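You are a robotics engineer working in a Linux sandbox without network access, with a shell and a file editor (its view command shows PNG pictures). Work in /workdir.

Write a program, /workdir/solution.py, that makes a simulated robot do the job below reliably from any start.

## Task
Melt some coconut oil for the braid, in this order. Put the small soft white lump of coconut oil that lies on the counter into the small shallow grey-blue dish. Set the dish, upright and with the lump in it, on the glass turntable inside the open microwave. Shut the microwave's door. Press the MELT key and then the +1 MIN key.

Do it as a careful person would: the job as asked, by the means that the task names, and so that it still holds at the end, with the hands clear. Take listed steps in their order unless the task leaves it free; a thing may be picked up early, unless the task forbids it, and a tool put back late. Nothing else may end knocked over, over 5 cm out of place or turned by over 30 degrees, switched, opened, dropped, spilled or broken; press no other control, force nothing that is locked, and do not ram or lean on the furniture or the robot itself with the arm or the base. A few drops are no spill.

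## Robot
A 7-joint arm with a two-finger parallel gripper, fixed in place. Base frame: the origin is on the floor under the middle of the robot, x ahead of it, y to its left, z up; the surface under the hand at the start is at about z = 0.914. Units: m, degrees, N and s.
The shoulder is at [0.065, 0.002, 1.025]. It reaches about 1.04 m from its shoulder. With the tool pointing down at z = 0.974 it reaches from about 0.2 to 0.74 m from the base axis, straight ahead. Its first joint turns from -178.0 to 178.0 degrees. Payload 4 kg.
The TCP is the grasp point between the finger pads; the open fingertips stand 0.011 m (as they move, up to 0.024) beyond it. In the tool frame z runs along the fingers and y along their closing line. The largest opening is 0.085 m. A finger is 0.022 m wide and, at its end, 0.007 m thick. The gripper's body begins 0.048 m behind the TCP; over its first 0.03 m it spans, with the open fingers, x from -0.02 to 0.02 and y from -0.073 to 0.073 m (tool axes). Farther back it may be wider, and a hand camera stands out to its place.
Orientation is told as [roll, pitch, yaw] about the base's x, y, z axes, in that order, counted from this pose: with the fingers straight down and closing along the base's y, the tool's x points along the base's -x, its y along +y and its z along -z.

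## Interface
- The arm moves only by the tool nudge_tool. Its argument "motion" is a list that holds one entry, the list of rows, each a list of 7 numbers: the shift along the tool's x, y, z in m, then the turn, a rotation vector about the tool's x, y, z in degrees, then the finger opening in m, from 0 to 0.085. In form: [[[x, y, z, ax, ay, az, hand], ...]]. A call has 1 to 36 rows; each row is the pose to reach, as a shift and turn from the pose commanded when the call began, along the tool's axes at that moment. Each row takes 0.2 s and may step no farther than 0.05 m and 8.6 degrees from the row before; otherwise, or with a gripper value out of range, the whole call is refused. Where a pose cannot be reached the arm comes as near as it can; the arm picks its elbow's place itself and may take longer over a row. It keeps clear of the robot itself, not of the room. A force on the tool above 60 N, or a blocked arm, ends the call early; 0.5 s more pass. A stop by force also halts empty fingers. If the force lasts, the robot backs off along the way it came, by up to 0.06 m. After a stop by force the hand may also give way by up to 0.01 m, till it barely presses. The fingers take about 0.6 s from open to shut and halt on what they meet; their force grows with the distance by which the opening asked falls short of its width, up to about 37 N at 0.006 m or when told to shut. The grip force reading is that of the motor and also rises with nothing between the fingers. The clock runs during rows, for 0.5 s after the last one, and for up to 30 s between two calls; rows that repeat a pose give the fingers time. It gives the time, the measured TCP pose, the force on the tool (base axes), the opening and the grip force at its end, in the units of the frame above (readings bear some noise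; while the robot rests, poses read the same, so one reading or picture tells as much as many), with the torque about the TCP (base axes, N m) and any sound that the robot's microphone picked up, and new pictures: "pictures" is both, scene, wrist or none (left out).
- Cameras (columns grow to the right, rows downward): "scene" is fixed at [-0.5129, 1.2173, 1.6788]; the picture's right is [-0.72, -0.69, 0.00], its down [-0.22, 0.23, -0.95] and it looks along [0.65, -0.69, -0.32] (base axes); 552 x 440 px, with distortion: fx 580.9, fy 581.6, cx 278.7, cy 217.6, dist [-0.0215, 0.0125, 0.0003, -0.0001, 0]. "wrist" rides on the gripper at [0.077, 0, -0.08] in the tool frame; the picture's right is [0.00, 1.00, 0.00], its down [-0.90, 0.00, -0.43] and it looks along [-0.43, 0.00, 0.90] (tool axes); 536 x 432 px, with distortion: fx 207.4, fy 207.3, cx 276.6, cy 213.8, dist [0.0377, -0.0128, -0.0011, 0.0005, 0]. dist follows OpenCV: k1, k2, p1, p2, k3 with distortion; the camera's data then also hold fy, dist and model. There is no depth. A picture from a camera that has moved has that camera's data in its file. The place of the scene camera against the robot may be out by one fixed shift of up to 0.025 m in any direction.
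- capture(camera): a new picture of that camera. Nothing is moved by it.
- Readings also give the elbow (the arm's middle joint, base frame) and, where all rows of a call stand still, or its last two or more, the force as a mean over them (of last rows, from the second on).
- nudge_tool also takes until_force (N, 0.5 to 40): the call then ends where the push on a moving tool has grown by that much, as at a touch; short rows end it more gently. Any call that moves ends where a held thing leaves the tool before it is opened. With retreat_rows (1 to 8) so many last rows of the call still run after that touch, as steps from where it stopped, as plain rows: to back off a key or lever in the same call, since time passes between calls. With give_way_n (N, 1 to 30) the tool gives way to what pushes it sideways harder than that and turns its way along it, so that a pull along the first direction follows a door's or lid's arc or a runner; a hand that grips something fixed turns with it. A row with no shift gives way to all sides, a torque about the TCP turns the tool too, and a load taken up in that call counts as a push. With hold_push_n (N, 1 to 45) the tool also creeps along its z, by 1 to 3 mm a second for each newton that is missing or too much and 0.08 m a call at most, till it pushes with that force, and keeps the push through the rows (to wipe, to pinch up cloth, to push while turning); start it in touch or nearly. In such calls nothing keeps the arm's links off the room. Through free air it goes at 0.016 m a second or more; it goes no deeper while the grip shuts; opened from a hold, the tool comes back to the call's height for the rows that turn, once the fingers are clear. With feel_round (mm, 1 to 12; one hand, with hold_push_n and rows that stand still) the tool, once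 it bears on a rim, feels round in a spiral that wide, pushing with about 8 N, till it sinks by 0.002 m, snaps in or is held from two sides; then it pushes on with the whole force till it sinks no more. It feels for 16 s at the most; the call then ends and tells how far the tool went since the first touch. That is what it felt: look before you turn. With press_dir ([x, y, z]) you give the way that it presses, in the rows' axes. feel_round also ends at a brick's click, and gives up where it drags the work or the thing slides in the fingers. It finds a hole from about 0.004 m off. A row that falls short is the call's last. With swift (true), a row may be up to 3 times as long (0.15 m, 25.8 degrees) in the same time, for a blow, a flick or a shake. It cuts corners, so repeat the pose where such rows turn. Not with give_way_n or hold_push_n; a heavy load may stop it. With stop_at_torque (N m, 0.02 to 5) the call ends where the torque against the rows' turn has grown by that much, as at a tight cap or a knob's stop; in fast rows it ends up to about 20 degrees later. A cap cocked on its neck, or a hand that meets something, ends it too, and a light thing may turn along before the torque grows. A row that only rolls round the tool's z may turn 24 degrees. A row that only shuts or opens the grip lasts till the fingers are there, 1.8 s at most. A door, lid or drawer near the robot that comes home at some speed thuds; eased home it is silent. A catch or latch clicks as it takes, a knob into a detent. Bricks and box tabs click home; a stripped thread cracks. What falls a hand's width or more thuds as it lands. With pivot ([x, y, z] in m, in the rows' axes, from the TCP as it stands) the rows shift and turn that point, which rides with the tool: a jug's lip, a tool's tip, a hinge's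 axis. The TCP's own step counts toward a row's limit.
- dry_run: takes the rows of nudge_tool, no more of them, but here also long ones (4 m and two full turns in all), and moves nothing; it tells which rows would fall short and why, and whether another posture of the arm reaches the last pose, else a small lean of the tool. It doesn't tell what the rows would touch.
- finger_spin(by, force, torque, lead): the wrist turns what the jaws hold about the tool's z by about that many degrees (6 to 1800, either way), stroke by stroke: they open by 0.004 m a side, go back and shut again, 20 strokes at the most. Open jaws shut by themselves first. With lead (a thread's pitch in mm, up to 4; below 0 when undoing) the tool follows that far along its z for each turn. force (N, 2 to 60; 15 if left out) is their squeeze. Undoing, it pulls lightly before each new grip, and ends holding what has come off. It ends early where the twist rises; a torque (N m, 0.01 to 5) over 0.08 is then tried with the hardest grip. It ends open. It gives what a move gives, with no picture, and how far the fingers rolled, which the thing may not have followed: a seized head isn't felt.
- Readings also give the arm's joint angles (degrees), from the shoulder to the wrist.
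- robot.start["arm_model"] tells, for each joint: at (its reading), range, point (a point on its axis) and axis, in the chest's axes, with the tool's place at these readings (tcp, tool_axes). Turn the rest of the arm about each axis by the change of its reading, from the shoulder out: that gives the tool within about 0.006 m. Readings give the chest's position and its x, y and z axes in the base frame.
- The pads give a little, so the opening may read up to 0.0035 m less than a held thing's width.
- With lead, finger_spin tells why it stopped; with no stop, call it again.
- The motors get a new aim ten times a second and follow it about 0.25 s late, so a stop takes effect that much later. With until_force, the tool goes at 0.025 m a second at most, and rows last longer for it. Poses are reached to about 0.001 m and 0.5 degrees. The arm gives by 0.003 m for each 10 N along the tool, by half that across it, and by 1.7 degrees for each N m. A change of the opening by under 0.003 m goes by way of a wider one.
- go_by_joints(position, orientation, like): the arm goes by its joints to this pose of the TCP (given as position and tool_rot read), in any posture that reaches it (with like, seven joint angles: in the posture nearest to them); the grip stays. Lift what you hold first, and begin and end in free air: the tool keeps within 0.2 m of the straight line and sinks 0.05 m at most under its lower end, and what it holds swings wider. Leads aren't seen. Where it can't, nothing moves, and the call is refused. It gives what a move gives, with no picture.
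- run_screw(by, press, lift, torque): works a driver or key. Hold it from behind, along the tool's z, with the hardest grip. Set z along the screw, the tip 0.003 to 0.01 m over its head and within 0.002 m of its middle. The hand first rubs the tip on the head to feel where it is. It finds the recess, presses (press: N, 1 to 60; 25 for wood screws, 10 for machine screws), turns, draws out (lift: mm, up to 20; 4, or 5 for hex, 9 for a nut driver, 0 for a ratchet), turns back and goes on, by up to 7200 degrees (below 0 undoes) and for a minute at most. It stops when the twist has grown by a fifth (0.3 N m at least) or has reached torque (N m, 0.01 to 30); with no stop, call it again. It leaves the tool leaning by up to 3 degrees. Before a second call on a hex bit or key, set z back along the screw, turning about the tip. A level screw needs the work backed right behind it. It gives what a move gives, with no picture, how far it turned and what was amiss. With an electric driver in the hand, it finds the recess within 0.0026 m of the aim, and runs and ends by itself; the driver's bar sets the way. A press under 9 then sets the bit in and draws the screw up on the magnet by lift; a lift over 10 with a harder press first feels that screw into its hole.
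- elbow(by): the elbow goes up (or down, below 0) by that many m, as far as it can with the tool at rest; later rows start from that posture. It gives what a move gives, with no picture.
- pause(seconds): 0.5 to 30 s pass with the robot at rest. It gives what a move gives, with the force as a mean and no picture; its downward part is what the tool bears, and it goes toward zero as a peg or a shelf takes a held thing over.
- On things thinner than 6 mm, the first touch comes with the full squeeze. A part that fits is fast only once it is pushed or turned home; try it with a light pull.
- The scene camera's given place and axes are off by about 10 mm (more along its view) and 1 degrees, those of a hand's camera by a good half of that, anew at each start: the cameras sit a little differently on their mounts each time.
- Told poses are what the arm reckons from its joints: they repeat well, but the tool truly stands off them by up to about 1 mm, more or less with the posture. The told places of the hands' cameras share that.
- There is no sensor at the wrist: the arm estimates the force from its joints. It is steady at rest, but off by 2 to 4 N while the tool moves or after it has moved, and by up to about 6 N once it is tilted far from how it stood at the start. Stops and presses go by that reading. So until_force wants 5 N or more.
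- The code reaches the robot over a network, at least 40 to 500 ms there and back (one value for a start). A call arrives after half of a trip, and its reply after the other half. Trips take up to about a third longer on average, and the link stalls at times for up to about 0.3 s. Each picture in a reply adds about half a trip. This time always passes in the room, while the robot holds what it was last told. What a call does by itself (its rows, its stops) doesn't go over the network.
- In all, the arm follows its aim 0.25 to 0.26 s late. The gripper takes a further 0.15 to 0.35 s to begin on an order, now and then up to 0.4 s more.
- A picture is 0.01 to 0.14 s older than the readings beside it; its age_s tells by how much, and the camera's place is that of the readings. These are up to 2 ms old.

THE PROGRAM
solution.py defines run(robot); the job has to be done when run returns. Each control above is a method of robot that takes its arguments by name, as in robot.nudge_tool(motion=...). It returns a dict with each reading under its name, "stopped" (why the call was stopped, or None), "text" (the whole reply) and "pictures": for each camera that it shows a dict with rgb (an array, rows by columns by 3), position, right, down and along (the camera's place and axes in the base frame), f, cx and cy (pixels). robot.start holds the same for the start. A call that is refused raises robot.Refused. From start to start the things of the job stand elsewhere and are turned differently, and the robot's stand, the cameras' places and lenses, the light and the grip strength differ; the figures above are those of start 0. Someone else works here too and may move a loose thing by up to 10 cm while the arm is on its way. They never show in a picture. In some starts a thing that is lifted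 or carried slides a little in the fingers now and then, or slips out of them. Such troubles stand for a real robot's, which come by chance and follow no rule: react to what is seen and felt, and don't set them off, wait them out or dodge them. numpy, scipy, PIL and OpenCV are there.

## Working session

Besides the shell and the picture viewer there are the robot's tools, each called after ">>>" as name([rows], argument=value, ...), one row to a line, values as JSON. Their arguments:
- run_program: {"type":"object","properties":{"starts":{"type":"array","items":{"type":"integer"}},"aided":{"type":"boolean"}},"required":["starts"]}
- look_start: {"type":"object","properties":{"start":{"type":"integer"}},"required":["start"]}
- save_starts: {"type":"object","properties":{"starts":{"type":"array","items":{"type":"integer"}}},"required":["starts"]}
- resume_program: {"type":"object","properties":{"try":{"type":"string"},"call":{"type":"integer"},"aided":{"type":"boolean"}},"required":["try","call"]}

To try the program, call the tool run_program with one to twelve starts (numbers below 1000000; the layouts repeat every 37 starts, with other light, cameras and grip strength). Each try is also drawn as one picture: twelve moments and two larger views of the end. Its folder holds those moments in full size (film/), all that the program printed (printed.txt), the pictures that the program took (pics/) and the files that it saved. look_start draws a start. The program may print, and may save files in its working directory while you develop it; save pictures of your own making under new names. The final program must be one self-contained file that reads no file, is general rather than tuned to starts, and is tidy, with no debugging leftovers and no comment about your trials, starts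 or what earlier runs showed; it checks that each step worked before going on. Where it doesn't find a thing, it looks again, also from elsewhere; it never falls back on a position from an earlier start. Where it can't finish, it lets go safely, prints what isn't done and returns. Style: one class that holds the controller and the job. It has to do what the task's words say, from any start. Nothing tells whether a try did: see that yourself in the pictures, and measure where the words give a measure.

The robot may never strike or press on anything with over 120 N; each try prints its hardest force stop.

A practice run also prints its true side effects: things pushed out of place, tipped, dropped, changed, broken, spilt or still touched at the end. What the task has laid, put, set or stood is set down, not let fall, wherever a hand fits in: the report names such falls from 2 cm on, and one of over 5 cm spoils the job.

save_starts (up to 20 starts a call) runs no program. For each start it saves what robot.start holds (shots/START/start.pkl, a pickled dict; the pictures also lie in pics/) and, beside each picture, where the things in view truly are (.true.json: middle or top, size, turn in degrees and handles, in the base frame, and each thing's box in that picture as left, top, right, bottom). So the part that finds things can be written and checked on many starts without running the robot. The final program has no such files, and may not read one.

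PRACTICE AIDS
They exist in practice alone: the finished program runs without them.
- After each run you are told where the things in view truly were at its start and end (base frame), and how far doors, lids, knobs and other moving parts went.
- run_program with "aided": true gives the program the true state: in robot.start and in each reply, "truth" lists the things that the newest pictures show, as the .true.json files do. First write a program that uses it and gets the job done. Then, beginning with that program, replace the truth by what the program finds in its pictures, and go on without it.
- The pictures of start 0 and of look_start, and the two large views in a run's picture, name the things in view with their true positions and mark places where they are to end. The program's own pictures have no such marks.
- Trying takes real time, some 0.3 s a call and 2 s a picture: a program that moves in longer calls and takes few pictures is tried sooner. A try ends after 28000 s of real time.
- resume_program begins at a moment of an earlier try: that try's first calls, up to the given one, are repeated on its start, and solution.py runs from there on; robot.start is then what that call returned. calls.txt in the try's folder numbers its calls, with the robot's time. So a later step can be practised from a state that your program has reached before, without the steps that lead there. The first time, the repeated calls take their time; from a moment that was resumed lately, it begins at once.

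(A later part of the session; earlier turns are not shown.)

>>> run_program(starts=[206,30,119,300,301,302], aided=true)

```text
start 206: the program ran to its end; ended at 198 s after 79 calls; force stops 0; side effects: none; picture: runs/024_start206/film.png
truly, at the start (base frame, m): coconut oil lump middle [0.5, -0.05, 0.922]; melting dish middle [0.454, -0.2, 0.929], turned 180.0 degrees; plate glass top [0.648, -0.775, 0.96], turned -180.0 degrees; microwave door middle [0.795, -0.436, 1.055], turned to 80.0 degrees (shut 0.0, open 100.0); melt key middle [0.403, -0.598, 1.064], slid to -0.0 (shut 0.0, open 0.002); one minute key middle [0.403, -0.598, 1.05], slid to -0.0 (shut 0.0, open 0.002); mug middle [0.685, -0.115, 0.961], turned -30.0 degrees; oil dish middle [0.684, 0.06, 0.937], turned 180.0 degrees; coconut oil lid middle [0.674, 0.2, 0.991], turned -90.0 degrees; coconut oil jar middle [0.674, 0.2, 0.954], turned -90.0 degrees; oil brush middle [0.774, -0.035, 0.918], turned -177.0 degrees
truly, at the end (base frame, m): coconut oil lump middle [0.661, -0.747, 0.976]; melting dish middle [0.653, -0.733, 0.975], turned -173.0 degrees; microwave door middle [0.65, -0.611, 1.055], turned to -0.0 degrees (shut 0.0, open 100.0); melt key middle [0.403, -0.598, 1.064], slid to -0.0 (shut 0.0, open 0.002); one minute key middle [0.403, -0.598, 1.05], slid to -0.0 (shut 0.0, open 0.002); potato key middle [0.424, -0.598, 1.092], slid to -0.0 (shut 0.0, open 0.002); plate key middle [0.424, -0.598, 1.078], slid to -0.0 (shut 0.0, open 0.002); pizza key middle [0.403, -0.598, 1.092], slid to -0.0 (shut 0.0, open 0.002); veg key middle [0.403, -0.598, 1.078], slid to -0.0 (shut 0.0, open 0.002); popcorn key middle [0.445, -0.598, 1.092], slid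 to -0.0 (shut 0.0, open 0.002); soften key middle [0.424, -0.598, 1.064], slid to -0.0 (shut 0.0, open 0.002); drink key middle [0.445, -0.598, 1.078], slid to -0.0 (shut 0.0, open 0.002); reheat key middle [0.445, -0.598, 1.064], slid to -0.0 (shut 0.0, open 0.002); thirty second key middle [0.424, -0.598, 1.05], slid to -0.0 (shut 0.0, open 0.002); ten second key middle [0.445, -0.598, 1.05], slid to -0.0 (shut 0.0, open 0.002); two key middle [0.424, -0.598, 1.03], slid to -0.0 (shut 0.0, open 0.002)
truly, parts that move: microwave door turns from 0 (shut) to 100 (open) degrees: 80 at the start, -0 to 80 on the way, -0 at the end; melt key slides from 0 (shut) to 2 (open) mm: -0 at the start, -0 to 1 on the way, -0 at the end; one minute key slides from 0 (shut) to 2 (open) mm: -0 at the start, -0 to 1 on the way, -0 at the end; pizza key slides from 0 (shut) to 2 (open) mm: -0 at the start, -0 to -0 on the way, -0 at the end; potato key slides from 0 (shut) to 2 (open) mm: -0 at the start, -0 to -0 on the way, -0 at the end; veg key slides from 0 (shut) to 2 (open) mm: -0 at the start, -0 to -0 on the way, -0 at the end; popcorn key slides from 0 (shut) to 2 (open) mm: -0 at the start, -0 to -0 on the way, -0 at the end; plate key slides from 0 (shut) to 2 (open) mm: -0 at the start, -0 to -0 on the way, -0 at the end

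start 30: the program ran to its end; ended at 218 s after 90 calls; force stops 0; side effects: none; picture: runs/024_start30/film.png
truly, at the start (base frame, m): coconut oil lump middle [0.389, 0.46, 0.922]; melting dish middle [0.47, 0.308, 0.929], turned 44.0 degrees; microwave door middle [0.87, 0.396, 1.055], turned to 80.0 degrees (shut 0.0, open 100.0); one minute key middle [0.707, 0.003, 1.05], slid to -0.0 (shut 0.0, open 0.002); three key middle [0.707, 0.003, 1.03], slid to -0.0 (shut 0.0, open 0.002); six key middle [0.707, 0.003, 1.016], slid to -0.0 (shut 0.0, open 0.002); thirty second key middle [0.722, 0.018, 1.05], slid to -0.0 (shut 0.0, open 0.002); nine key middle [0.707, 0.003, 1.0], slid to -0.0 (shut 0.0, open 0.002); two key middle [0.722, 0.018, 1.03], slid to -0.0 (shut 0.0, open 0.002); start key middle [0.707, 0.003, 0.985], slid to -0.0 (shut 0.0, open 0.002); five key middle [0.722, 0.018, 1.016], slid to -0.0 (shut 0.0, open 0.002); ten second key middle [0.737, 0.033, 1.05], slid to -0.0 (shut 0.0, open 0.002); eight key middle [0.722, 0.018, 1.0], slid to -0.0 (shut 0.0, open 0.002); one key middle [0.737, 0.033, 1.03], slid to -0.0 (shut 0.0, open 0.002); zero key middle [0.722, 0.018, 0.985], slid to -0.0 (shut 0.0, open 0.002); four key middle [0.737, 0.033, 1.016], slid to -0.0 (shut 0.0, open 0.002)
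truly, at the end (base frame, m): coconut oil lump middle [0.987, 0.078, 0.976]; melting dish middle [0.978, 0.078, 0.975], turned 12.0 degrees; microwave door middle [0.892, 0.169, 1.055], turned to -0.0 degrees (shut 0.0, open 100.0); melt key middle [0.707, 0.003, 1.064], slid to -0.0 (shut 0.0, open 0.002); one minute key middle [0.707, 0.003, 1.05], slid to -0.0 (shut 0.0, open 0.002); potato key middle [0.722, 0.019, 1.092], slid to -0.0 (shut 0.0, open 0.002); pizza key middle [0.707, 0.004, 1.092], slid to -0.0 (shut 0.0, open 0.002); plate key middle [0.722, 0.019, 1.078], slid to -0.0 (shut 0.0, open 0.002); veg key middle [0.707, 0.004, 1.078], slid to -0.0 (shut 0.0, open 0.002); popcorn key middle [0.737, 0.034, 1.092], slid to -0.0 (shut 0.0, open 0.002); soften key middle [0.722, 0.018, 1.064], slid to -0.0 (shut 0.0, open 0.002); drink key middle [0.737, 0.033, 1.078], slid to -0.0 (shut 0.0, open 0.002); reheat key middle [0.737, 0.033, 1.064], slid to -0.0 (shut 0.0, open 0.002); thirty second key middle [0.722, 0.018, 1.05], slid to -0.0 (shut 0.0, open 0.002); ten second key middle [0.737, 0.033, 1.05], slid to -0.0 (shut 0.0, open 0.002); two key middle [0.722, 0.018, 1.03], slid to -0.0 (shut 0.0, open 0.002)
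truly, parts that move: microwave door turns from 0 (shut) to 100 (open) degrees: 80 at the start, -0 to 80 on the way, -0 at the end; one minute key slides from 0 (shut) to 2 (open) mm: -0 at the start, -0 to 1 on the way, -0 at the end; three key slides from 0 (shut) to 2 (open) mm: -0 at the start, -0 to -0 on the way, -0 at the end; six key slides from 0 (shut) to 2 (open) mm: -0 at the start, -0 to -0 on the way, -0 at the end; thirty second key slides from 0 (shut) to 2 (open) mm: -0 at the start, -0 to -0 on the way, -0 at the end; nine key slides from 0 (shut) to 2 (open) mm: -0 at the start, -0 to -0 on the way, -0 at the end; two key slides from 0 (shut) to 2 (open) mm: -0 at the start, -0 to -0 on the way, -0 at the end; start key slides from 0 (shut) to 2 (open) mm: -0 at the start, -0 to -0 on the way, -0 at the end

start 119: the program ran to its end; ended at 154 s after 75 calls; force stops 0; side effects: none; picture: runs/024_start119/film.png
truly, at the start (base frame, m): coconut oil lump middle [0.1, 0.55, 0.922]; melting dish middle [0.297, 0.507, 0.929], turned 90.0 degrees; plate glass top [0.825, 0.698, 0.96], turned -90.0 degrees; microwave door middle [0.486, 0.845, 1.055], turned to 80.0 degrees (shut 0.0, open 100.0); melt key middle [0.648, 0.453, 1.064], slid to -0.0 (shut 0.0, open 0.002)
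truly, at the end (base frame, m): coconut oil lump middle [0.772, 0.703, 0.976]; melting dish middle [0.768, 0.7, 0.975], turned 83.0 degrees; microwave door middle [0.661, 0.7, 1.055], turned to -0.0 degrees (shut 0.0, open 100.0); melt key middle [0.648, 0.453, 1.064], slid to -0.0 (shut 0.0, open 0.002); one minute key middle [0.648, 0.453, 1.05], slid to -0.0 (shut 0.0, open 0.002); potato key middle [0.648, 0.474, 1.092], slid to -0.0 (shut 0.0, open 0.002); pizza key middle [0.648, 0.453, 1.092], slid to -0.0 (shut 0.0, open 0.002); plate key middle [0.648, 0.474, 1.078], slid to -0.0 (shut 0.0, open 0.002); veg key middle [0.648, 0.453, 1.078], slid to -0.0 (shut 0.0, open 0.002); soften key middle [0.648, 0.474, 1.064], slid to -0.0 (shut 0.0, open 0.002); popcorn key middle [0.648, 0.495, 1.092], slid to -0.0 (shut 0.0, open 0.002); drink key middle [0.648, 0.495, 1.078], slid to -0.0 (shut 0.0, open 0.002); reheat key middle [0.648, 0.495, 1.064], slid to -0.0 (shut 0.0, open 0.002); thirty second key middle [0.648, 0.474, 1.05], slid to -0.0 (shut 0.0, open 0.002); ten second key middle [0.648, 0.495, 1.05], slid to -0.0 (shut 0.0, open 0.002); two key middle [0.648, 0.474, 1.03], slid to -0.0 (shut 0.0, open 0.002)
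truly, parts that move: microwave door turns from 0 (shut) to 100 (open) degrees: 80 at the start, -0 to 80 on the way, -0 at the end; melt key slides from 0 (shut) to 2 (open) mm: -0 at the start, -0 to 0.9 on the way, -0 at the end; one minute key slides from 0 (shut) to 2 (open) mm: -0 at the start, -0 to 1.1 on the way, -0 at the end; freezer door turns from 0 (shut) to 87 (open) degrees: 0 at the start, 0 to 0 on the way, 0 at the end; pizza key slides from 0 (shut) to 2 (open) mm: -0 at the start, -0 to -0 on the way, -0 at the end; veg key slides from 0 (shut) to 2 (open) mm: -0 at the start, -0 to -0 on the way, -0 at the end; potato key slides from 0 (shut) to 2 (open) mm: -0 at the start, -0 to -0 on the way, -0 at the end; popcorn key slides from 0 (shut) to 2 (open) mm: -0 at the start, -0 to -0 on the way, -0 at the end

start 300: the program ran to its end; ended at 175 s after 77 calls; force stops 0; side effects: none; picture: runs/024_start300/film.png
truly, at the start (base frame, m): coconut oil lump middle [0.5, 0.05, 0.922]; melting dish middle [0.434, -0.1, 0.929], turned -180.0 degrees; plate glass top [0.648, -0.675, 0.96], turned -180.0 degrees; microwave door middle [0.795, -0.336, 1.055], turned to 80.0 degrees (shut 0.0, open 100.0); melt key middle [0.403, -0.498, 1.064], slid to -0.0 (shut 0.0, open 0.002); one minute key middle [0.403, -0.498, 1.05], slid to -0.0 (shut 0.0, open 0.002); mug middle [0.664, -0.015, 0.961], turned -30.0 degrees; oil dish middle [0.664, 0.16, 0.937], turned 180.0 degrees; oil brush middle [0.754, 0.065, 0.918], turned -177.0 degrees; coconut oil lid middle [0.654, 0.3, 0.991], turned -90.0 degrees
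truly, at the end (base frame, m): coconut oil lump middle [0.652, -0.652, 0.976]; melting dish middle [0.648, -0.637, 0.975], turned -179.0 degrees; plate glass top [0.648, -0.675, 0.96], turned 180.0 degrees; microwave door middle [0.65, -0.511, 1.055], turned to -0.0 degrees (shut 0.0, open 100.0); melt key middle [0.403, -0.498, 1.064], slid to -0.0 (shut 0.0, open 0.002); one minute key middle [0.403, -0.498, 1.05], slid to -0.0 (shut 0.0, open 0.002); potato key middle [0.424, -0.498, 1.092], slid to -0.0 (shut 0.0, open 0.002); pizza key middle [0.403, -0.498, 1.092], slid to -0.0 (shut 0.0, open 0.002); plate key middle [0.424, -0.498, 1.078], slid to -0.0 (shut 0.0, open 0.002); veg key middle [0.403, -0.498, 1.078], slid to -0.0 (shut 0.0, open 0.002); popcorn key middle [0.445, -0.498, 1.092], slid to -0.0 (shut 0.0, open 0.002); soften key middle [0.424, -0.498, 1.064], slid to -0.0 (shut 0.0, open 0.002); drink key middle [0.445, -0.498, 1.078], slid to -0.0 (shut 0.0, open 0.002); reheat key middle [0.445, -0.498, 1.064], slid to -0.0 (shut 0.0, open 0.002); thirty second key middle [0.424, -0.498, 1.05], slid to -0.0 (shut 0.0, open 0.002); ten second key middle [0.445, -0.498, 1.05], slid to -0.0 (shut 0.0, open 0.002)
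truly, parts that move: microwave door turns from 0 (shut) to 100 (open) degrees: 80 at the start, -0 to 80 on the way, -0 at the end; melt key slides from 0 (shut) to 2 (open) mm: -0 at the start, -0 to 1.1 on the way, -0 at the end; one minute key slides from 0 (shut) to 2 (open) mm: -0 at the start, -0 to 1.1 on the way, -0 at the end; pizza key slides from 0 (shut) to 2 (open) mm: -0 at the start, -0 to -0 on the way, -0 at the end; potato key slides from 0 (shut) to 2 (open) mm: -0 at the start, -0 to -0 on the way, -0 at the end; veg key slides from 0 (shut) to 2 (open) mm: -0 at the start, -0 to -0 on the way, -0 at the end; popcorn key slides from 0 (shut) to 2 (open) mm: -0 at the start, -0 to -0 on the way, -0 at the end; plate key slides from 0 (shut) to 2 (open) mm: -0 at the start, -0 to -0 on the way, -0 at the end

start 301: the program ran to its end; ended at 158 s after 72 calls; force stops 0; side effects: none; picture: runs/024_start301/film.png
truly, at the start (base frame, m): coconut oil lump middle [0.318, 0.318, 0.922]; melting dish middle [0.483, -0.011, 0.929], turned 133.0 degrees; plate glass top [0.936, -0.089, 0.96], turned -135.0 degrees; microwave door middle [0.8, 0.254, 1.055], turned to 80.0 degrees (shut 0.0, open 100.0); melt key middle [0.637, -0.138, 1.064], slid to -0.0 (shut 0.0, open 0.002); one minute key middle [0.637, -0.138, 1.05], slid to -0.0 (shut 0.0, open 0.002); potato key middle [0.652, -0.123, 1.092], slid to -0.0 (shut 0.0, open 0.002); plate key middle [0.652, -0.123, 1.078], slid to -0.0 (shut 0.0, open 0.002); soften key middle [0.652, -0.123, 1.064], slid to -0.0 (shut 0.0, open 0.002); three key middle [0.636, -0.138, 1.03], slid to -0.0 (shut 0.0, open 0.002); popcorn key middle [0.667, -0.108, 1.092], slid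 to -0.0 (shut 0.0, open 0.002); thirty second key middle [0.652, -0.123, 1.05], slid to -0.0 (shut 0.0, open 0.002); drink key middle [0.667, -0.108, 1.078], slid to -0.0 (shut 0.0, open 0.002); reheat key middle [0.667, -0.108, 1.064], slid to -0.0 (shut 0.0, open 0.002); six key middle [0.636, -0.138, 1.016], slid to -0.0 (shut 0.0, open 0.002); two key middle [0.651, -0.123, 1.03], slid to -0.0 (shut 0.0, open 0.002)
truly, at the end (base frame, m): coconut oil lump middle [0.919, -0.059, 0.976]; melting dish middle [0.911, -0.064, 0.975], turned 160.0 degrees; microwave door middle [0.821, 0.027, 1.055], turned to -0.0 degrees (shut 0.0, open 100.0); melt key middle [0.637, -0.138, 1.064], slid to -0.0 (shut 0.0, open 0.002); one minute key middle [0.637, -0.138, 1.05], slid to -0.0 (shut 0.0, open 0.002); potato key middle [0.652, -0.123, 1.092], slid to -0.0 (shut 0.0, open 0.002); pizza key middle [0.637, -0.138, 1.092], slid to -0.0 (shut 0.0, open 0.002); plate key middle [0.652, -0.123, 1.078], slid to -0.0 (shut 0.0, open 0.002); veg key middle [0.637, -0.138, 1.078], slid to -0.0 (shut 0.0, open 0.002); soften key middle [0.652, -0.123, 1.064], slid to -0.0 (shut 0.0, open 0.002); popcorn key middle [0.667, -0.108, 1.092], slid to -0.0 (shut 0.0, open 0.002); drink key middle [0.667, -0.108, 1.078], slid to -0.0 (shut 0.0, open 0.002); reheat key middle [0.667, -0.108, 1.064], slid to -0.0 (shut 0.0, open 0.002); thirty second key middle [0.652, -0.123, 1.05], slid to -0.0 (shut 0.0, open 0.002); ten second key middle [0.666, -0.108, 1.05], slid to -0.0 (shut 0.0, open 0.002); two key middle [0.651, -0.123, 1.03], slid to -0.0 (shut 0.0, open 0.002)
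truly, parts that move: microwave door turns from 0 (shut) to 100 (open) degrees: 80 at the start, -0 to 80 on the way, -0 at the end; melt key slides from 0 (shut) to 2 (open) mm: -0 at the start, -0 to 1.1 on the way, -0 at the end; one minute key slides from 0 (shut) to 2 (open) mm: -0 at the start, -0 to 1 on the way, -0 at the end; potato key slides from 0 (shut) to 2 (open) mm: -0 at the start, -0 to -0 on the way, -0 at the end; plate key slides from 0 (shut) to 2 (open) mm: -0 at the start, -0 to -0 on the way, -0 at the end; soften key slides from 0 (shut) to 2 (open) mm: -0 at the start, -0 to -0 on the way, -0 at the end; three key slides from 0 (shut) to 2 (open) mm: -0 at the start, -0 to -0 on the way, -0 at the end; popcorn key slides from 0 (shut) to 2 (open) mm: -0 at the start, -0 to -0 on the way, -0 at the end

start 302: the program ran to its end; ended at 192 s after 89 calls; force stops 0; side effects: none; picture: runs/024_start302/film.png
truly, at the start (base frame, m): coconut oil lump middle [0.389, 0.247, 0.922]; melting dish middle [0.453, -0.029, 0.929], turned 134.0 degrees; plate glass top [1.007, -0.16, 0.96], turned -135.0 degrees; microwave door middle [0.87, 0.184, 1.055], turned to 80.0 degrees (shut 0.0, open 100.0); melt key middle [0.707, -0.209, 1.064], slid to -0.0 (shut 0.0, open 0.002); one minute key middle [0.707, -0.209, 1.05], slid to -0.0 (shut 0.0, open 0.002); mug middle [0.535, 0.302, 0.961], turned 15.0 degrees; pizza key middle [0.707, -0.209, 1.092], slid to -0.0 (shut 0.0, open 0.002); veg key middle [0.707, -0.209, 1.078], slid to -0.0 (shut 0.0, open 0.002); potato key middle [0.722, -0.194, 1.092], slid to -0.0 (shut 0.0, open 0.002); plate key middle [0.722, -0.194, 1.078], slid to -0.0 (shut 0.0, open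 0.002); soften key middle [0.722, -0.194, 1.064], slid to -0.0 (shut 0.0, open 0.002); popcorn key middle [0.737, -0.179, 1.092], slid to -0.0 (shut 0.0, open 0.002); drink key middle [0.737, -0.179, 1.078], slid to -0.0 (shut 0.0, open 0.002); reheat key middle [0.737, -0.179, 1.064], slid to -0.0 (shut 0.0, open 0.002); ten second key middle [0.737, -0.179, 1.05], slid to -0.0 (shut 0.0, open 0.002)
truly, at the end (base frame, m): coconut oil lump middle [0.981, -0.128, 0.976]; melting dish middle [0.979, -0.134, 0.975], turned 144.0 degrees; microwave door middle [0.892, -0.043, 1.055], turned to -0.0 degrees (shut 0.0, open 100.0); melt key middle [0.707, -0.209, 1.064], slid to -0.0 (shut 0.0, open 0.002); one minute key middle [0.707, -0.209, 1.05], slid to -0.0 (shut 0.0, open 0.002); potato key middle [0.722, -0.194, 1.092], slid to -0.0 (shut 0.0, open 0.002); pizza key middle [0.707, -0.209, 1.092], slid to -0.0 (shut 0.0, open 0.002); plate key middle [0.722, -0.194, 1.078], slid to -0.0 (shut 0.0, open 0.002); veg key middle [0.707, -0.209, 1.078], slid to -0.0 (shut 0.0, open 0.002); soften key middle [0.722, -0.194, 1.064], slid to -0.0 (shut 0.0, open 0.002); popcorn key middle [0.737, -0.179, 1.092], slid to -0.0 (shut 0.0, open 0.002); drink key middle [0.737, -0.179, 1.078], slid to -0.0 (shut 0.0, open 0.002); reheat key middle [0.737, -0.179, 1.064], slid to -0.0 (shut 0.0, open 0.002); thirty second key middle [0.722, -0.194, 1.05], slid to -0.0 (shut 0.0, open 0.002); ten second key middle [0.737, -0.179, 1.05], slid to -0.0 (shut 0.0, open 0.002); two key middle [0.722, -0.194, 1.03], slid to -0.0 (shut 0.0, open 0.002)
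truly, parts that move: microwave door turns from 0 (shut) to 100 (open) degrees: 80 at the start, -0 to 80 on the way, -0 at the end; melt key slides from 0 (shut) to 2 (open) mm: -0 at the start, -0 to 1.1 on the way, -0 at the end; one minute key slides from 0 (shut) to 2 (open) mm: -0 at the start, -0 to 1.1 on the way, -0 at the end; pizza key slides from 0 (shut) to 2 (open) mm: -0 at the start, -0 to -0 on the way, -0 at the end; veg key slides from 0 (shut) to 2 (open) mm: -0 at the start, -0 to -0 on the way, -0 at the end; potato key slides from 0 (shut) to 2 (open) mm: -0 at the start, -0 to -0 on the way, -0 at the end; plate key slides from 0 (shut) to 2 (open) mm: -0 at the start, -0 to -0 on the way, -0 at the end; soften key slides from 0 (shut) to 2 (open) mm: -0 at the start, -0 to -0 on the way, -0 at the end
```

```bash
cd /workdir && python3 tmp/ev.py 024 2>&1 | head -80; wc -l dev/core.py
```

```text
30 D79.5 E g22.3/2.8 p1,1 p0,0 F h25 g6.5/37.6 c4.8 !carry@99.1 !load_dish@105.9 F h25 g6.5/37.3 c6.5 c6.0 c6.0 in[0.13-0.180.96 k k k
119 D79.5 E g24.8/1.6 p1,1 p0,0 F h20.0 g6.8/28.9 c6.8 c6.8 c6.5 in[0.112-0.1780. k k k
206 D81.0 E g23.2/2.3 p1,1 p0,0 F h0.0 g8.1/38.6 c8.1 c8.1 c8.1 in[0.132-0.180.9 k k k
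300 D80.0 E g24.9/1.4 p1,1 p0,0 F h5 g6.7/28.6 c6.7 c6.7 c6.7 in[0.13-0.180.96 k k k
301 D79.5 E g24.8/1.9 p1,1 p1,0.4444 F F h-25.0 g6.5/42.9 c6.5 c6.5 c6.5 in[0.132-0.1780. k k k
302 D80.0 E g24.8/2.1 p1,1 p1,1 F F h-30.0 g6.8/38.1 c6.8 c3.2 !carry@95.2 !load_dish@101.1 F h25.0 g6.4/37.7 c6.4 c6.4 c6.4 in[0.13-0.180.96 k k k
1037 dev/core.py
```

```bash
cd /workdir && sed -n 1,420p dev/core.py
```

```text
"""Melt coconut oil: lump into the dish, dish into the microwave, door shut, MELT, +1 MIN.

Everything is found with the wrist camera. Once the microwave is found, all poses are in its
frame: the origin is on the floor under the door's hinge, x points into the cavity, y to the
left and z up. Lengths are in metres, angles in degrees and forces in newtons.
"""
from itertools import combinations, product
from types import SimpleNamespace

import cv2
import numpy as np
from scipy.ndimage import map_coordinates
from scipy.optimize import least_squares
from scipy.spatial.transform import Rotation

UP = np.array([0.0, 0.0, 1.0])
COUNTER = 0.914

# The arm and the hand.
TOOL_DOWN = np.diag([-1.0, 1.0, -1.0])
SHOULDER = np.array([0.06, 0.0, 1.025])
UPPER_ARM, FOREARM, HAND = 0.4208, 0.3143, 0.3095
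OPEN = 0.085
TIP_EDGE = np.array([0.011, 0.0, 0.024])
PAD_EDGES = np.array([  # three edges of an open pad: both ends, and the way out across the edge
    [(0.0086, 0.044, 0.0115), (0.0086, 0.049, 0.0115), (0.8, 0, 0.6)],
    [(0.006, 0.0429, 0.0115), (-0.007, 0.0429, 0.0115), (0, -1, 0)],
    [(-0.0108, 0.0429, 0.007), (-0.0108, 0.0429, -0.012), (0, -1, 0)]])
WRIST_DOWN, WRIST_UP = 1, -1
HAND_BALLS = np.array(  # x, y, z and radius in the tool frame
    [(0, side * y, z, r) for side in (-1, 1) for y, z, r in
     ((0.01, 0.012, 0.016), (0.02, -0.02, 0.022), (0.04, -0.06, 0.024), (0.042, -0.095, 0.024))]
    + [(0.062, y, -0.16, 0.018) for y in (-0.033, 0, 0.033)]
    + [(0, 0, z, 0.039) for z in (-0.13, -0.16, -0.19, -0.22, -0.25)]
    + [(0.08, 0, -0.111, 0.021), (-0.04, 0, -0.095, 0.02), (0, 0, -HAND, 0.06)])

# The microwave, in its own frame.
MOUTH = np.array([[0.0195, -0.012, 1.156], [0.0195, -0.345, 1.156],
                  [0.0195, -0.345, 0.949], [0.0195, -0.012, 0.949]])
CASING = np.array([  # low and high corners of its walls, panel, roof and floor
    [[0.019, -0.011, COUNTER], [0.34, 0.012, 1.185]],
    [[0.019, -0.442, COUNTER], [0.34, -0.345, 1.185]],
    [[-0.014, -0.442, COUNTER], [0.02, -0.365, 1.185]],
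    [[0.019, -0.442, 1.154], [0.34, 0.012, 1.185]],
    [[0.019, -0.442, COUNTER], [0.34, 0.012, 0.946]]])
TURNTABLE = np.array([0.165, -0.178, 0.96])
DOOR_WIDTH, DOOR_OUTSIDE, DOOR_INSIDE, DOOR_BOTTOM, DOOR_TOP = 0.362, 0.01, -0.016, 0.937, 1.18
DISPLAY, DIGITS = np.array([-0.0125, -0.4067, 1.1205]), np.array([0, 0.0366, 0.0133])
MELT_KEY = np.array([-0.0137, -0.4245, 1.064])
MINUTE_KEY = np.array([-0.0137, -0.4245, 1.05])

# The dish, the lump and the way they are held.
DISH_RADIUS, DISH_HEIGHT, DISH_FLOOR = 0.0423, 0.03, 0.007
PINCH_PITCH, WALL_SLOPE, PINCH_DEPTH, PINCH_OPENING = 22, 77, 0.015, 0.02
LUMP_SIZE = np.array([0.0348, 0.0265, 0.016])
LUMP_HEIGHT, LUMP_GRIP, LUMP_LIFT = LUMP_SIZE[2], 0.009, 0.043


def turn(yaw):
    return Rotation.from_euler("z", yaw, degrees=True).as_matrix()


def level(heading):
    return turn(heading)[:, 0]


def bearing(vector):
    return np.degrees(np.arctan2(vector[1], vector[0]))


def wrap(angle, period=360):
    return (angle + period / 2) % period - period / 2


def lattice(xs, ys, zs):
    """The points of a flat grid, one of whose three ranges holds a single value."""
    return np.stack(np.meshgrid(xs, ys, zs, indexing="ij"), axis=-1).squeeze()


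def aim(heading, pitch, roll=0):
    """Tool axes for fingers that point along heading, pitch below level, the camera on top."""
    angles = [heading, 90 + pitch, 180 + roll]
    return Rotation.from_euler("ZYZ", angles, degrees=True).as_matrix()


def finger_reach(gap):
    """How far the fingertips stand beyond the TCP at this opening."""
    return np.sqrt(0.057 ** 2 - (gap / 2 - 0.006) ** 2) - 0.033


class OilMelter:
    """The robot's controller and the job."""

    def __init__(self, robot):
        self.robot = robot
        self.reading = robot.start
        self.opening = OPEN
        self.origin, self.axes = np.zeros(3), np.eye(3)
        self.mount = np.zeros(6)
        picture, tool = robot.capture(camera="wrist")["pictures"]["wrist"], self.tool
        self.lens = tool.T @ (picture["position"] - self.position)
        self.lens_axes = tool.T @ self.picture_axes(picture)
        self.door = None
        self.lump = self.dish = None
        self.crowded = []
        self.overhang = self.rest_height = None

    # ------------------------------------------------------------------ the arm

    @property
    def position(self):
        return self.axes.T @ (np.array(self.reading["position"]) - self.origin)

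    @property
    def tool(self):
        turned = Rotation.from_euler("xyz", self.reading["tool_rot"], degrees=True)
        return self.axes.T @ turned.as_matrix() @ TOOL_DOWN

    @property
    def clicked(self):
        return "click" in str(self.reading.get("heard"))

    @property
    def shoulder(self):
        return self.axes.T @ (SHOULDER - self.origin)

    def posture(self, position, tool, wrist):
        """Joint angles for a pose with the elbow up, and the wrist's distance from the shoulder."""
        arm = self.axes @ (position - HAND * tool[:, 2] - self.shoulder)
        span = np.linalg.norm(arm)
        bend = np.arccos(np.clip(
            (span ** 2 - UPPER_ARM ** 2 - FOREARM ** 2) / (2 * UPPER_ARM * FOREARM), -1, 1))
        swing = np.arctan2(arm[1], arm[0])
        lean = np.arccos(arm[2] / span) - np.arctan2(
            FOREARM * np.sin(bend), UPPER_ARM + FOREARM * np.cos(bend))
        forearm = Rotation.from_euler("ZY", [swing, lean + bend]).as_matrix()
        hand = forearm.T @ self.axes @ tool @ turn(180)
        twist = np.arctan2(wrist * hand[1, 2], wrist * hand[0, 2])
        spin = np.arctan2(wrist * hand[2, 1], -wrist * hand[2, 0])
        flex = wrist * np.arccos(np.clip(hand[2, 2], -1, 1))
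        return np.degrees([swing, lean, 0, bend, -twist, flex, -spin]), span

    def ease(self, position, tool, wrist):
        """Room left to the nearest limit of the arm, in degrees or steps of 2 mm of reach."""
        joints, span = self.posture(position, tool, wrist)
        return min(145 - joints[3], 117 - abs(joints[5]), 170 - abs(joints[4]),
                   170 - abs(joints[6]), (0.73 - span) / 0.002)

    def clearance(self, position, tool):
        """Distance of the hand from the microwave and its door."""
        balls = position + HAND_BALLS[:, :3] @ tool.T
        door = np.array([[-DOOR_OUTSIDE, -DOOR_WIDTH, COUNTER], [-DOOR_INSIDE, 0, DOOR_TOP]])
        boxes = [(balls, box) for box in CASING] + [(balls @ turn(-self.door), door)]
        return min((np.linalg.norm(points - np.clip(points, *box), axis=1)
                    - HAND_BALLS[:, 3]).min() for points, box in boxes)

    def send(self, poses, **options):
        """Run poses as rows and tell why the arm stopped early, if it did."""
        for first in range(0, len(poses), 36):
            here, tool = self.position, self.tool
            rows = [[*(tool.T @ (position - here)),
                     *Rotation.from_matrix(tool.T @ axes).as_rotvec(degrees=True), self.opening]
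                    for position, axes in poses[first:first + 36]]
            self.reading = self.robot.nudge_tool(
                motion=[np.array(rows).tolist()], pictures="none", **options)
            if self.reading["stopped"]:
                return self.reading["stopped"]
        return None

    def glide(self, way, step=0.04, **options):
        """Go through the poses of way with a soft start and end; tell why it stopped early."""
        way = [(self.position, self.tool), *way]
        legs = [(end - start, Rotation.from_matrix(before.T @ after).as_rotvec())
                for (start, before), (end, after) in zip(way, way[1:])]
        turn_step = np.radians(min(7.0, 250 * step))
        marks = np.cumsum([0] + [max(np.linalg.norm(shift) / step,
                                     np.linalg.norm(twist) / turn_step, 1e-6)
                                 for shift, twist in legs])
        count = np.arange(int(np.ceil(marks[-1])) + 2)
        speeds = np.minimum(1, np.minimum(count + 1, count[::-1] + 1) / 3)
        poses = []
        for mark in np.cumsum(speeds) * marks[-1] / speeds.sum():
            leg = min(np.searchsorted(marks, mark), len(legs)) - 1
            part = (mark - marks[leg]) / (marks[leg + 1] - marks[leg])
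            (start, before), (shift, twist) = way[leg], legs[leg]
            poses.append((start + part * shift,
                          before @ Rotation.from_rotvec(part * twist).as_matrix()))
        return self.send(poses + [way[-1]] * 2, **options)

    def move(self, *way, step=0.04):
        """Go through free air; it is an error if the arm does not get there."""
        stopped = self.glide(way, step)
        if stopped or np.linalg.norm(self.position - way[-1][0]) > 0.015:
            raise RuntimeError(f"the arm did not reach its place ({stopped or 'out of reach'})")

    def settle(self, position, tool):
        """Take out what is left of the error of the last move."""
        for _ in range(3):
            if np.linalg.norm(self.position - position) < 0.0008:
                break
            self.send([(position, tool)] * 3)

    def fingers(self, opening):
        self.opening = float(np.clip(opening, 0, OPEN))
        return self.send([(self.position, self.tool)] * 4)

    def by_joints(self, position, tool, wrist):
        angles = Rotation.from_matrix(self.axes @ tool @ TOOL_DOWN).as_euler("xyz", degrees=True)
        try:
            self.reading = self.robot.go_by_joints(
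                position=(self.origin + self.axes @ position).tolist(),
                orientation=angles.tolist(), like=self.posture(position, tool, wrist)[0].tolist())
        except self.robot.Refused:
            return False
        return not self.reading["stopped"]

    def unfold(self):
        """From any start, come to the plain posture: elbow up, camera on top."""
        ready = np.array([0.42, 0.0, 1.32]), aim(0, 35)
        self.move((np.array([0.42, 0.0, 1.25]), self.tool))
        if self.by_joints(*ready, WRIST_DOWN):
            return
        for heading in (90, -90, 0):
            if (self.by_joints(self.position, aim(heading, 80), WRIST_DOWN)
                    and self.by_joints(*ready, WRIST_DOWN)):
                return
        raise RuntimeError("the arm found no way into its working posture")

    def neutral(self, wrist):
        """A pose high over the counter in which the wrist is nearly straight."""
        heading = bearing(np.array([-0.45, -0.35, 0]) - self.shoulder)
        tool = aim(heading, 3 + 20 * wrist)
        return self.shoulder + 0.22 * level(heading) + 0.395 * UP + HAND * tool[:, 2], tool

    def lifted(self):
        """The present pose, raised over the things on the counter and drawn in to stay in reach."""
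        position = self.position + max(0, 1.12 - self.position[2]) * UP
        while self.posture(position, self.tool, WRIST_DOWN)[1] > 0.7:
            position = position + 0.01 * level(bearing(self.shoulder - self.position))
        return position, self.tool

    def bend_wrist(self, wrist):
        """Bend the wrist down for work from above, or up for work from the front."""
        now = WRIST_DOWN if self.reading["joint angles"][5] > 0 else WRIST_UP
        if now == wrist:
            return
        self.move(self.lifted(), self.neutral(now))
        if not (self.by_joints(*self.neutral(wrist), wrist)
                or self.by_joints(*self.neutral(now), now)
                and self.by_joints(*self.neutral(wrist), wrist)):
            raise RuntimeError("the wrist could not be bent the other way")

    def overhead(self, point, heading):
        """Tool axes for work from above at point, leaning outward as far as the reach needs."""
        sideways = level(bearing(point - self.shoulder) - 90)
        for lean in range(0, 45, 5):
            tilt = Rotation.from_rotvec(lean * sideways, degrees=True).as_matrix()
            tool = tilt @ aim(heading, 90)
            if self.posture(point, tool, WRIST_DOWN)[1] < 0.7:
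                break
        return tool

    def roomiest(self, poses):
        """The first of the poses that leaves the hand room, or else the one that leaves most."""
        return max(poses, key=lambda pose: min(0.03, self.clearance(*pose)))

    def let_go(self, rest_height=None):
        """Lower what the fingers hold till it stands, then open them just enough to free it."""
        if self.rest_height is not None and self.reading["finger_gap"] > 0.001:
            rest = np.array([*self.position[:2], rest_height or self.rest_height])
            self.glide([(rest, self.tool)], step=0.004, until_force=5)
        self.rest_height = None
        self.fingers(max(PINCH_OPENING, self.opening + 0.008))

    # --------------------------------------------------------------- the camera

    @staticmethod
    def picture_axes(picture):
        columns = np.column_stack([picture[name] for name in ("right", "down", "along")])
        return Rotation.from_matrix(columns).as_matrix()

    def look(self):
        return self.view_of(self.robot.capture(camera="wrist")["pictures"]["wrist"],
                            self.reading["finger_gap"])

    def view_of(self, picture, gap):
        """A picture with its camera, and how pale and how white each pixel is."""
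        rgb = cv2.GaussianBlur(np.asarray(picture["rgb"], np.float32), (0, 0), 0.7)
        view = SimpleNamespace(
            rgb=rgb, white=rgb.min(axis=2), pale=rgb.min(axis=2) / (rgb.max(axis=2) + 25),
            position=np.array(picture["position"]), axes=self.picture_axes(picture),
            matrix=np.array([[picture["f"], 0, picture["cx"]],
                             [0, picture.get("fy", picture["f"]), picture["cy"]], [0, 0, 1]]),
            dist=np.array(picture.get("dist", np.zeros(5)), float))
        view.free = self.not_hand(view, gap)
        return view

    def not_hand(self, view, gap):
        """A mask of the pixels that the gripper does not cover."""
        half, tip = gap / 2, finger_reach(gap)
        finger = [(0.012, half, half + 0.009, tip + 0.001),
                  (0.012, half, half + 0.018, tip - 0.012), (0.012, half, half + 0.018, tip - 0.04)]
        links = [(0.019, half - 0.003, half + 0.03, tip - 0.038), (0.02, 0, 0.075, -0.075)]
        palm = [(0.022, 0, 0.035, -0.046), (0.03, 0, 0.04, -0.08)]
        lens = self.lens + self.lens_axes @ self.mount[:3]
        axes = self.lens_axes @ Rotation.from_rotvec(self.mount[3:]).as_matrix()
        hand = np.zeros(view.white.shape, np.uint8)
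        for part, side in product((finger, links, palm), (-1, 1)):
            corners = np.array([(sign * x, side * y, z) for x, *ys, z in part
                                for y in ys for sign in (-1, 1)])
            seen = (corners - lens) @ axes @ view.matrix.T
            pixels = (seen[:, :2] / seen[:, 2:]).astype(np.int32)
            cv2.fillConvexPoly(hand, cv2.convexHull(pixels), 1)
        return 1 - cv2.dilate(hand, np.ones((5, 5), np.uint8))

    def camera(self, view):
        """The camera's place and axes, corrected for how it sits on its mount."""
        place = view.position + view.axes @ self.mount[:3] - self.origin
        axes = view.axes @ Rotation.from_rotvec(self.mount[3:]).as_matrix()
        return self.axes.T @ place, self.axes.T @ axes

    def project(self, view, points):
        place, axes = self.camera(view)
        return self.through_lens(view, (np.asarray(points) - place) @ axes)

    @staticmethod
    def through_lens(view, seen):
        """Pixels of points in the camera's axes; those far out of view come out negative."""
        x, y = np.moveaxis(seen[..., :2] / np.maximum(seen[..., 2:], 1e-4), -1, 0)
        square = x * x + y * y
        k1, k2, p1, p2, k3 = view.dist[:5]
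        gain = 1 + square * (k1 + square * (k2 + square * k3))
        bent = np.stack([x * gain + 2 * p1 * x * y + p2 * (square + 2 * x * x),
                         y * gain + 2 * p2 * x * y + p1 * (square + 2 * y * y)], axis=-1)
        pixels = bent * view.matrix.diagonal()[:2] + view.matrix[:2, 2]
        return np.where((square < 3.2)[..., None], pixels, -100.0)

    def rays(self, view, pixels):
        pixels = np.array(pixels, float).reshape(-1, 1, 2)
        flat = cv2.undistortPoints(pixels, view.matrix, view.dist)[:, 0]
        return np.column_stack([flat, np.ones(len(flat))]) @ self.camera(view)[1].T

    def at_height(self, view, pixels, height):
        place, rays = self.camera(view)[0], self.rays(view, pixels)
        return place + rays * (height - place[2]) / np.minimum(rays[:, 2:], -1e-3)

    @staticmethod
    def read(view, layer, pixels):
        """Values of a layer at pixels, and which of them are neither hidden nor outside."""
        where = np.moveaxis(pixels[..., ::-1], -1, 0)
        return (map_coordinates(layer, where, order=1),
                map_coordinates(view.free, where, order=0) > 0)

    def sample(self, view, layer, points):
        return self.read(view, layer, self.project(view, points))

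    def pads_shift(self, views):
        """How far the open pads show from their told place: their outline parts grey from wood."""
        warmth = np.mean([view.rgb[..., 0] - view.rgb[..., 2] for view in views], axis=0)
        first, last, out = np.concatenate([PAD_EDGES, PAD_EDGES * [1, -1, 1]]).transpose(1, 0, 2)
        edge, out = (np.linspace(first, last, 6) - self.lens) @ self.lens_axes, out @ self.lens_axes
        shift = np.zeros(3)
        for step, count, gap in ((0.0015, 14, 0.0012), (0.0004, 6, 0.0007), (0.0001, 6, 0.0007)):
            shifts = shift + step * np.array(list(product(range(-count, count + 1), repeat=3)))
            pixels = self.through_lens(
                views[0], shifts[:, None, None] + [[edge + gap * out], [edge - gap * out]])
            outer, inner = self.read(views[0], warmth, pixels)[0]
            shift = shifts[(outer - inner).sum(axis=(1, 2)).argmax()]
        return shift

    def view_pose(self, place, target, roll=0):
        """The tool pose that puts the camera at place with target just above the fingers."""
        line = target - place
        pitch = np.degrees(np.arctan2(-line[2], np.hypot(*line[:2])))
        tip_up = Rotation.from_euler("y", 15, degrees=True).as_matrix()
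        tool = aim(bearing(line), pitch, roll) @ tip_up
        return place - tool @ self.lens, tool

    # ------------------------------------------------------ finding the microwave

    def set_frame(self, x, y, yaw):
        self.origin, self.axes = np.array([x, y, 0.0]), turn(yaw)

    def mouth_outlines(self, view):
        """Four-cornered bright patches, their corners in clockwise order."""
        for threshold in (90, 130, 170):
            bright = cv2.morphologyEx((view.white > threshold).astype(np.uint8), cv2.MORPH_OPEN,
                                      np.ones((3, 3), np.uint8))
            for contour in cv2.findContours(bright, cv2.RETR_LIST, cv2.CHAIN_APPROX_NONE)[0]:
                hull = cv2.convexHull(contour)
                if cv2.contourArea(contour) > max(700, 0.7 * cv2.contourArea(hull)):
                    corners = cv2.approxPolyDP(hull, 0.025 * cv2.arcLength(hull, True), True)
                    if len(corners) == 4:
                        yield corners[:, 0].astype(float)

    def spot_microwave(self, view):
        """Set the frame from a bright patch of the cavity's shape beside a green display."""
        def misfit(pose, corners):
            self.set_frame(*pose)
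            return (self.project(view, MOUTH) - corners).ravel()

        green = view.rgb[..., 1] - view.rgb[..., 0]
        around = DISPLAY + lattice([0], np.linspace(-0.04, 0.04, 21),
                                   np.linspace(-0.025, 0.025, 13))
        found = []
        for outline, first in product(list(self.mouth_outlines(view)), range(4)):
            corners = np.roll(outline, first, axis=0)
            self.set_frame(0, 0, 0)
            left, right = self.at_height(view, corners[:2], MOUTH[0, 2])
            if not 0.2 < np.linalg.norm(left - right) < 0.5:
                continue
            fit = least_squares(misfit, [*left[:2], bearing(left - right) - 90], args=(corners,))
            error = np.abs(misfit(fit.x, corners)).max() / np.linalg.norm(corners[0] - corners[2])
            if error < 0.08 and (self.sample(view, green, around)[0] > 12).sum() > 5:
                found.append((error, tuple(fit.x)))
        self.set_frame(*(min(found)[1] if found else (0, 0, 0)))
        return bool(found)

    def mouth_edges(self, view, span):
        """For each side of the cavity's mouth, the pixels where dark turns to bright."""
```

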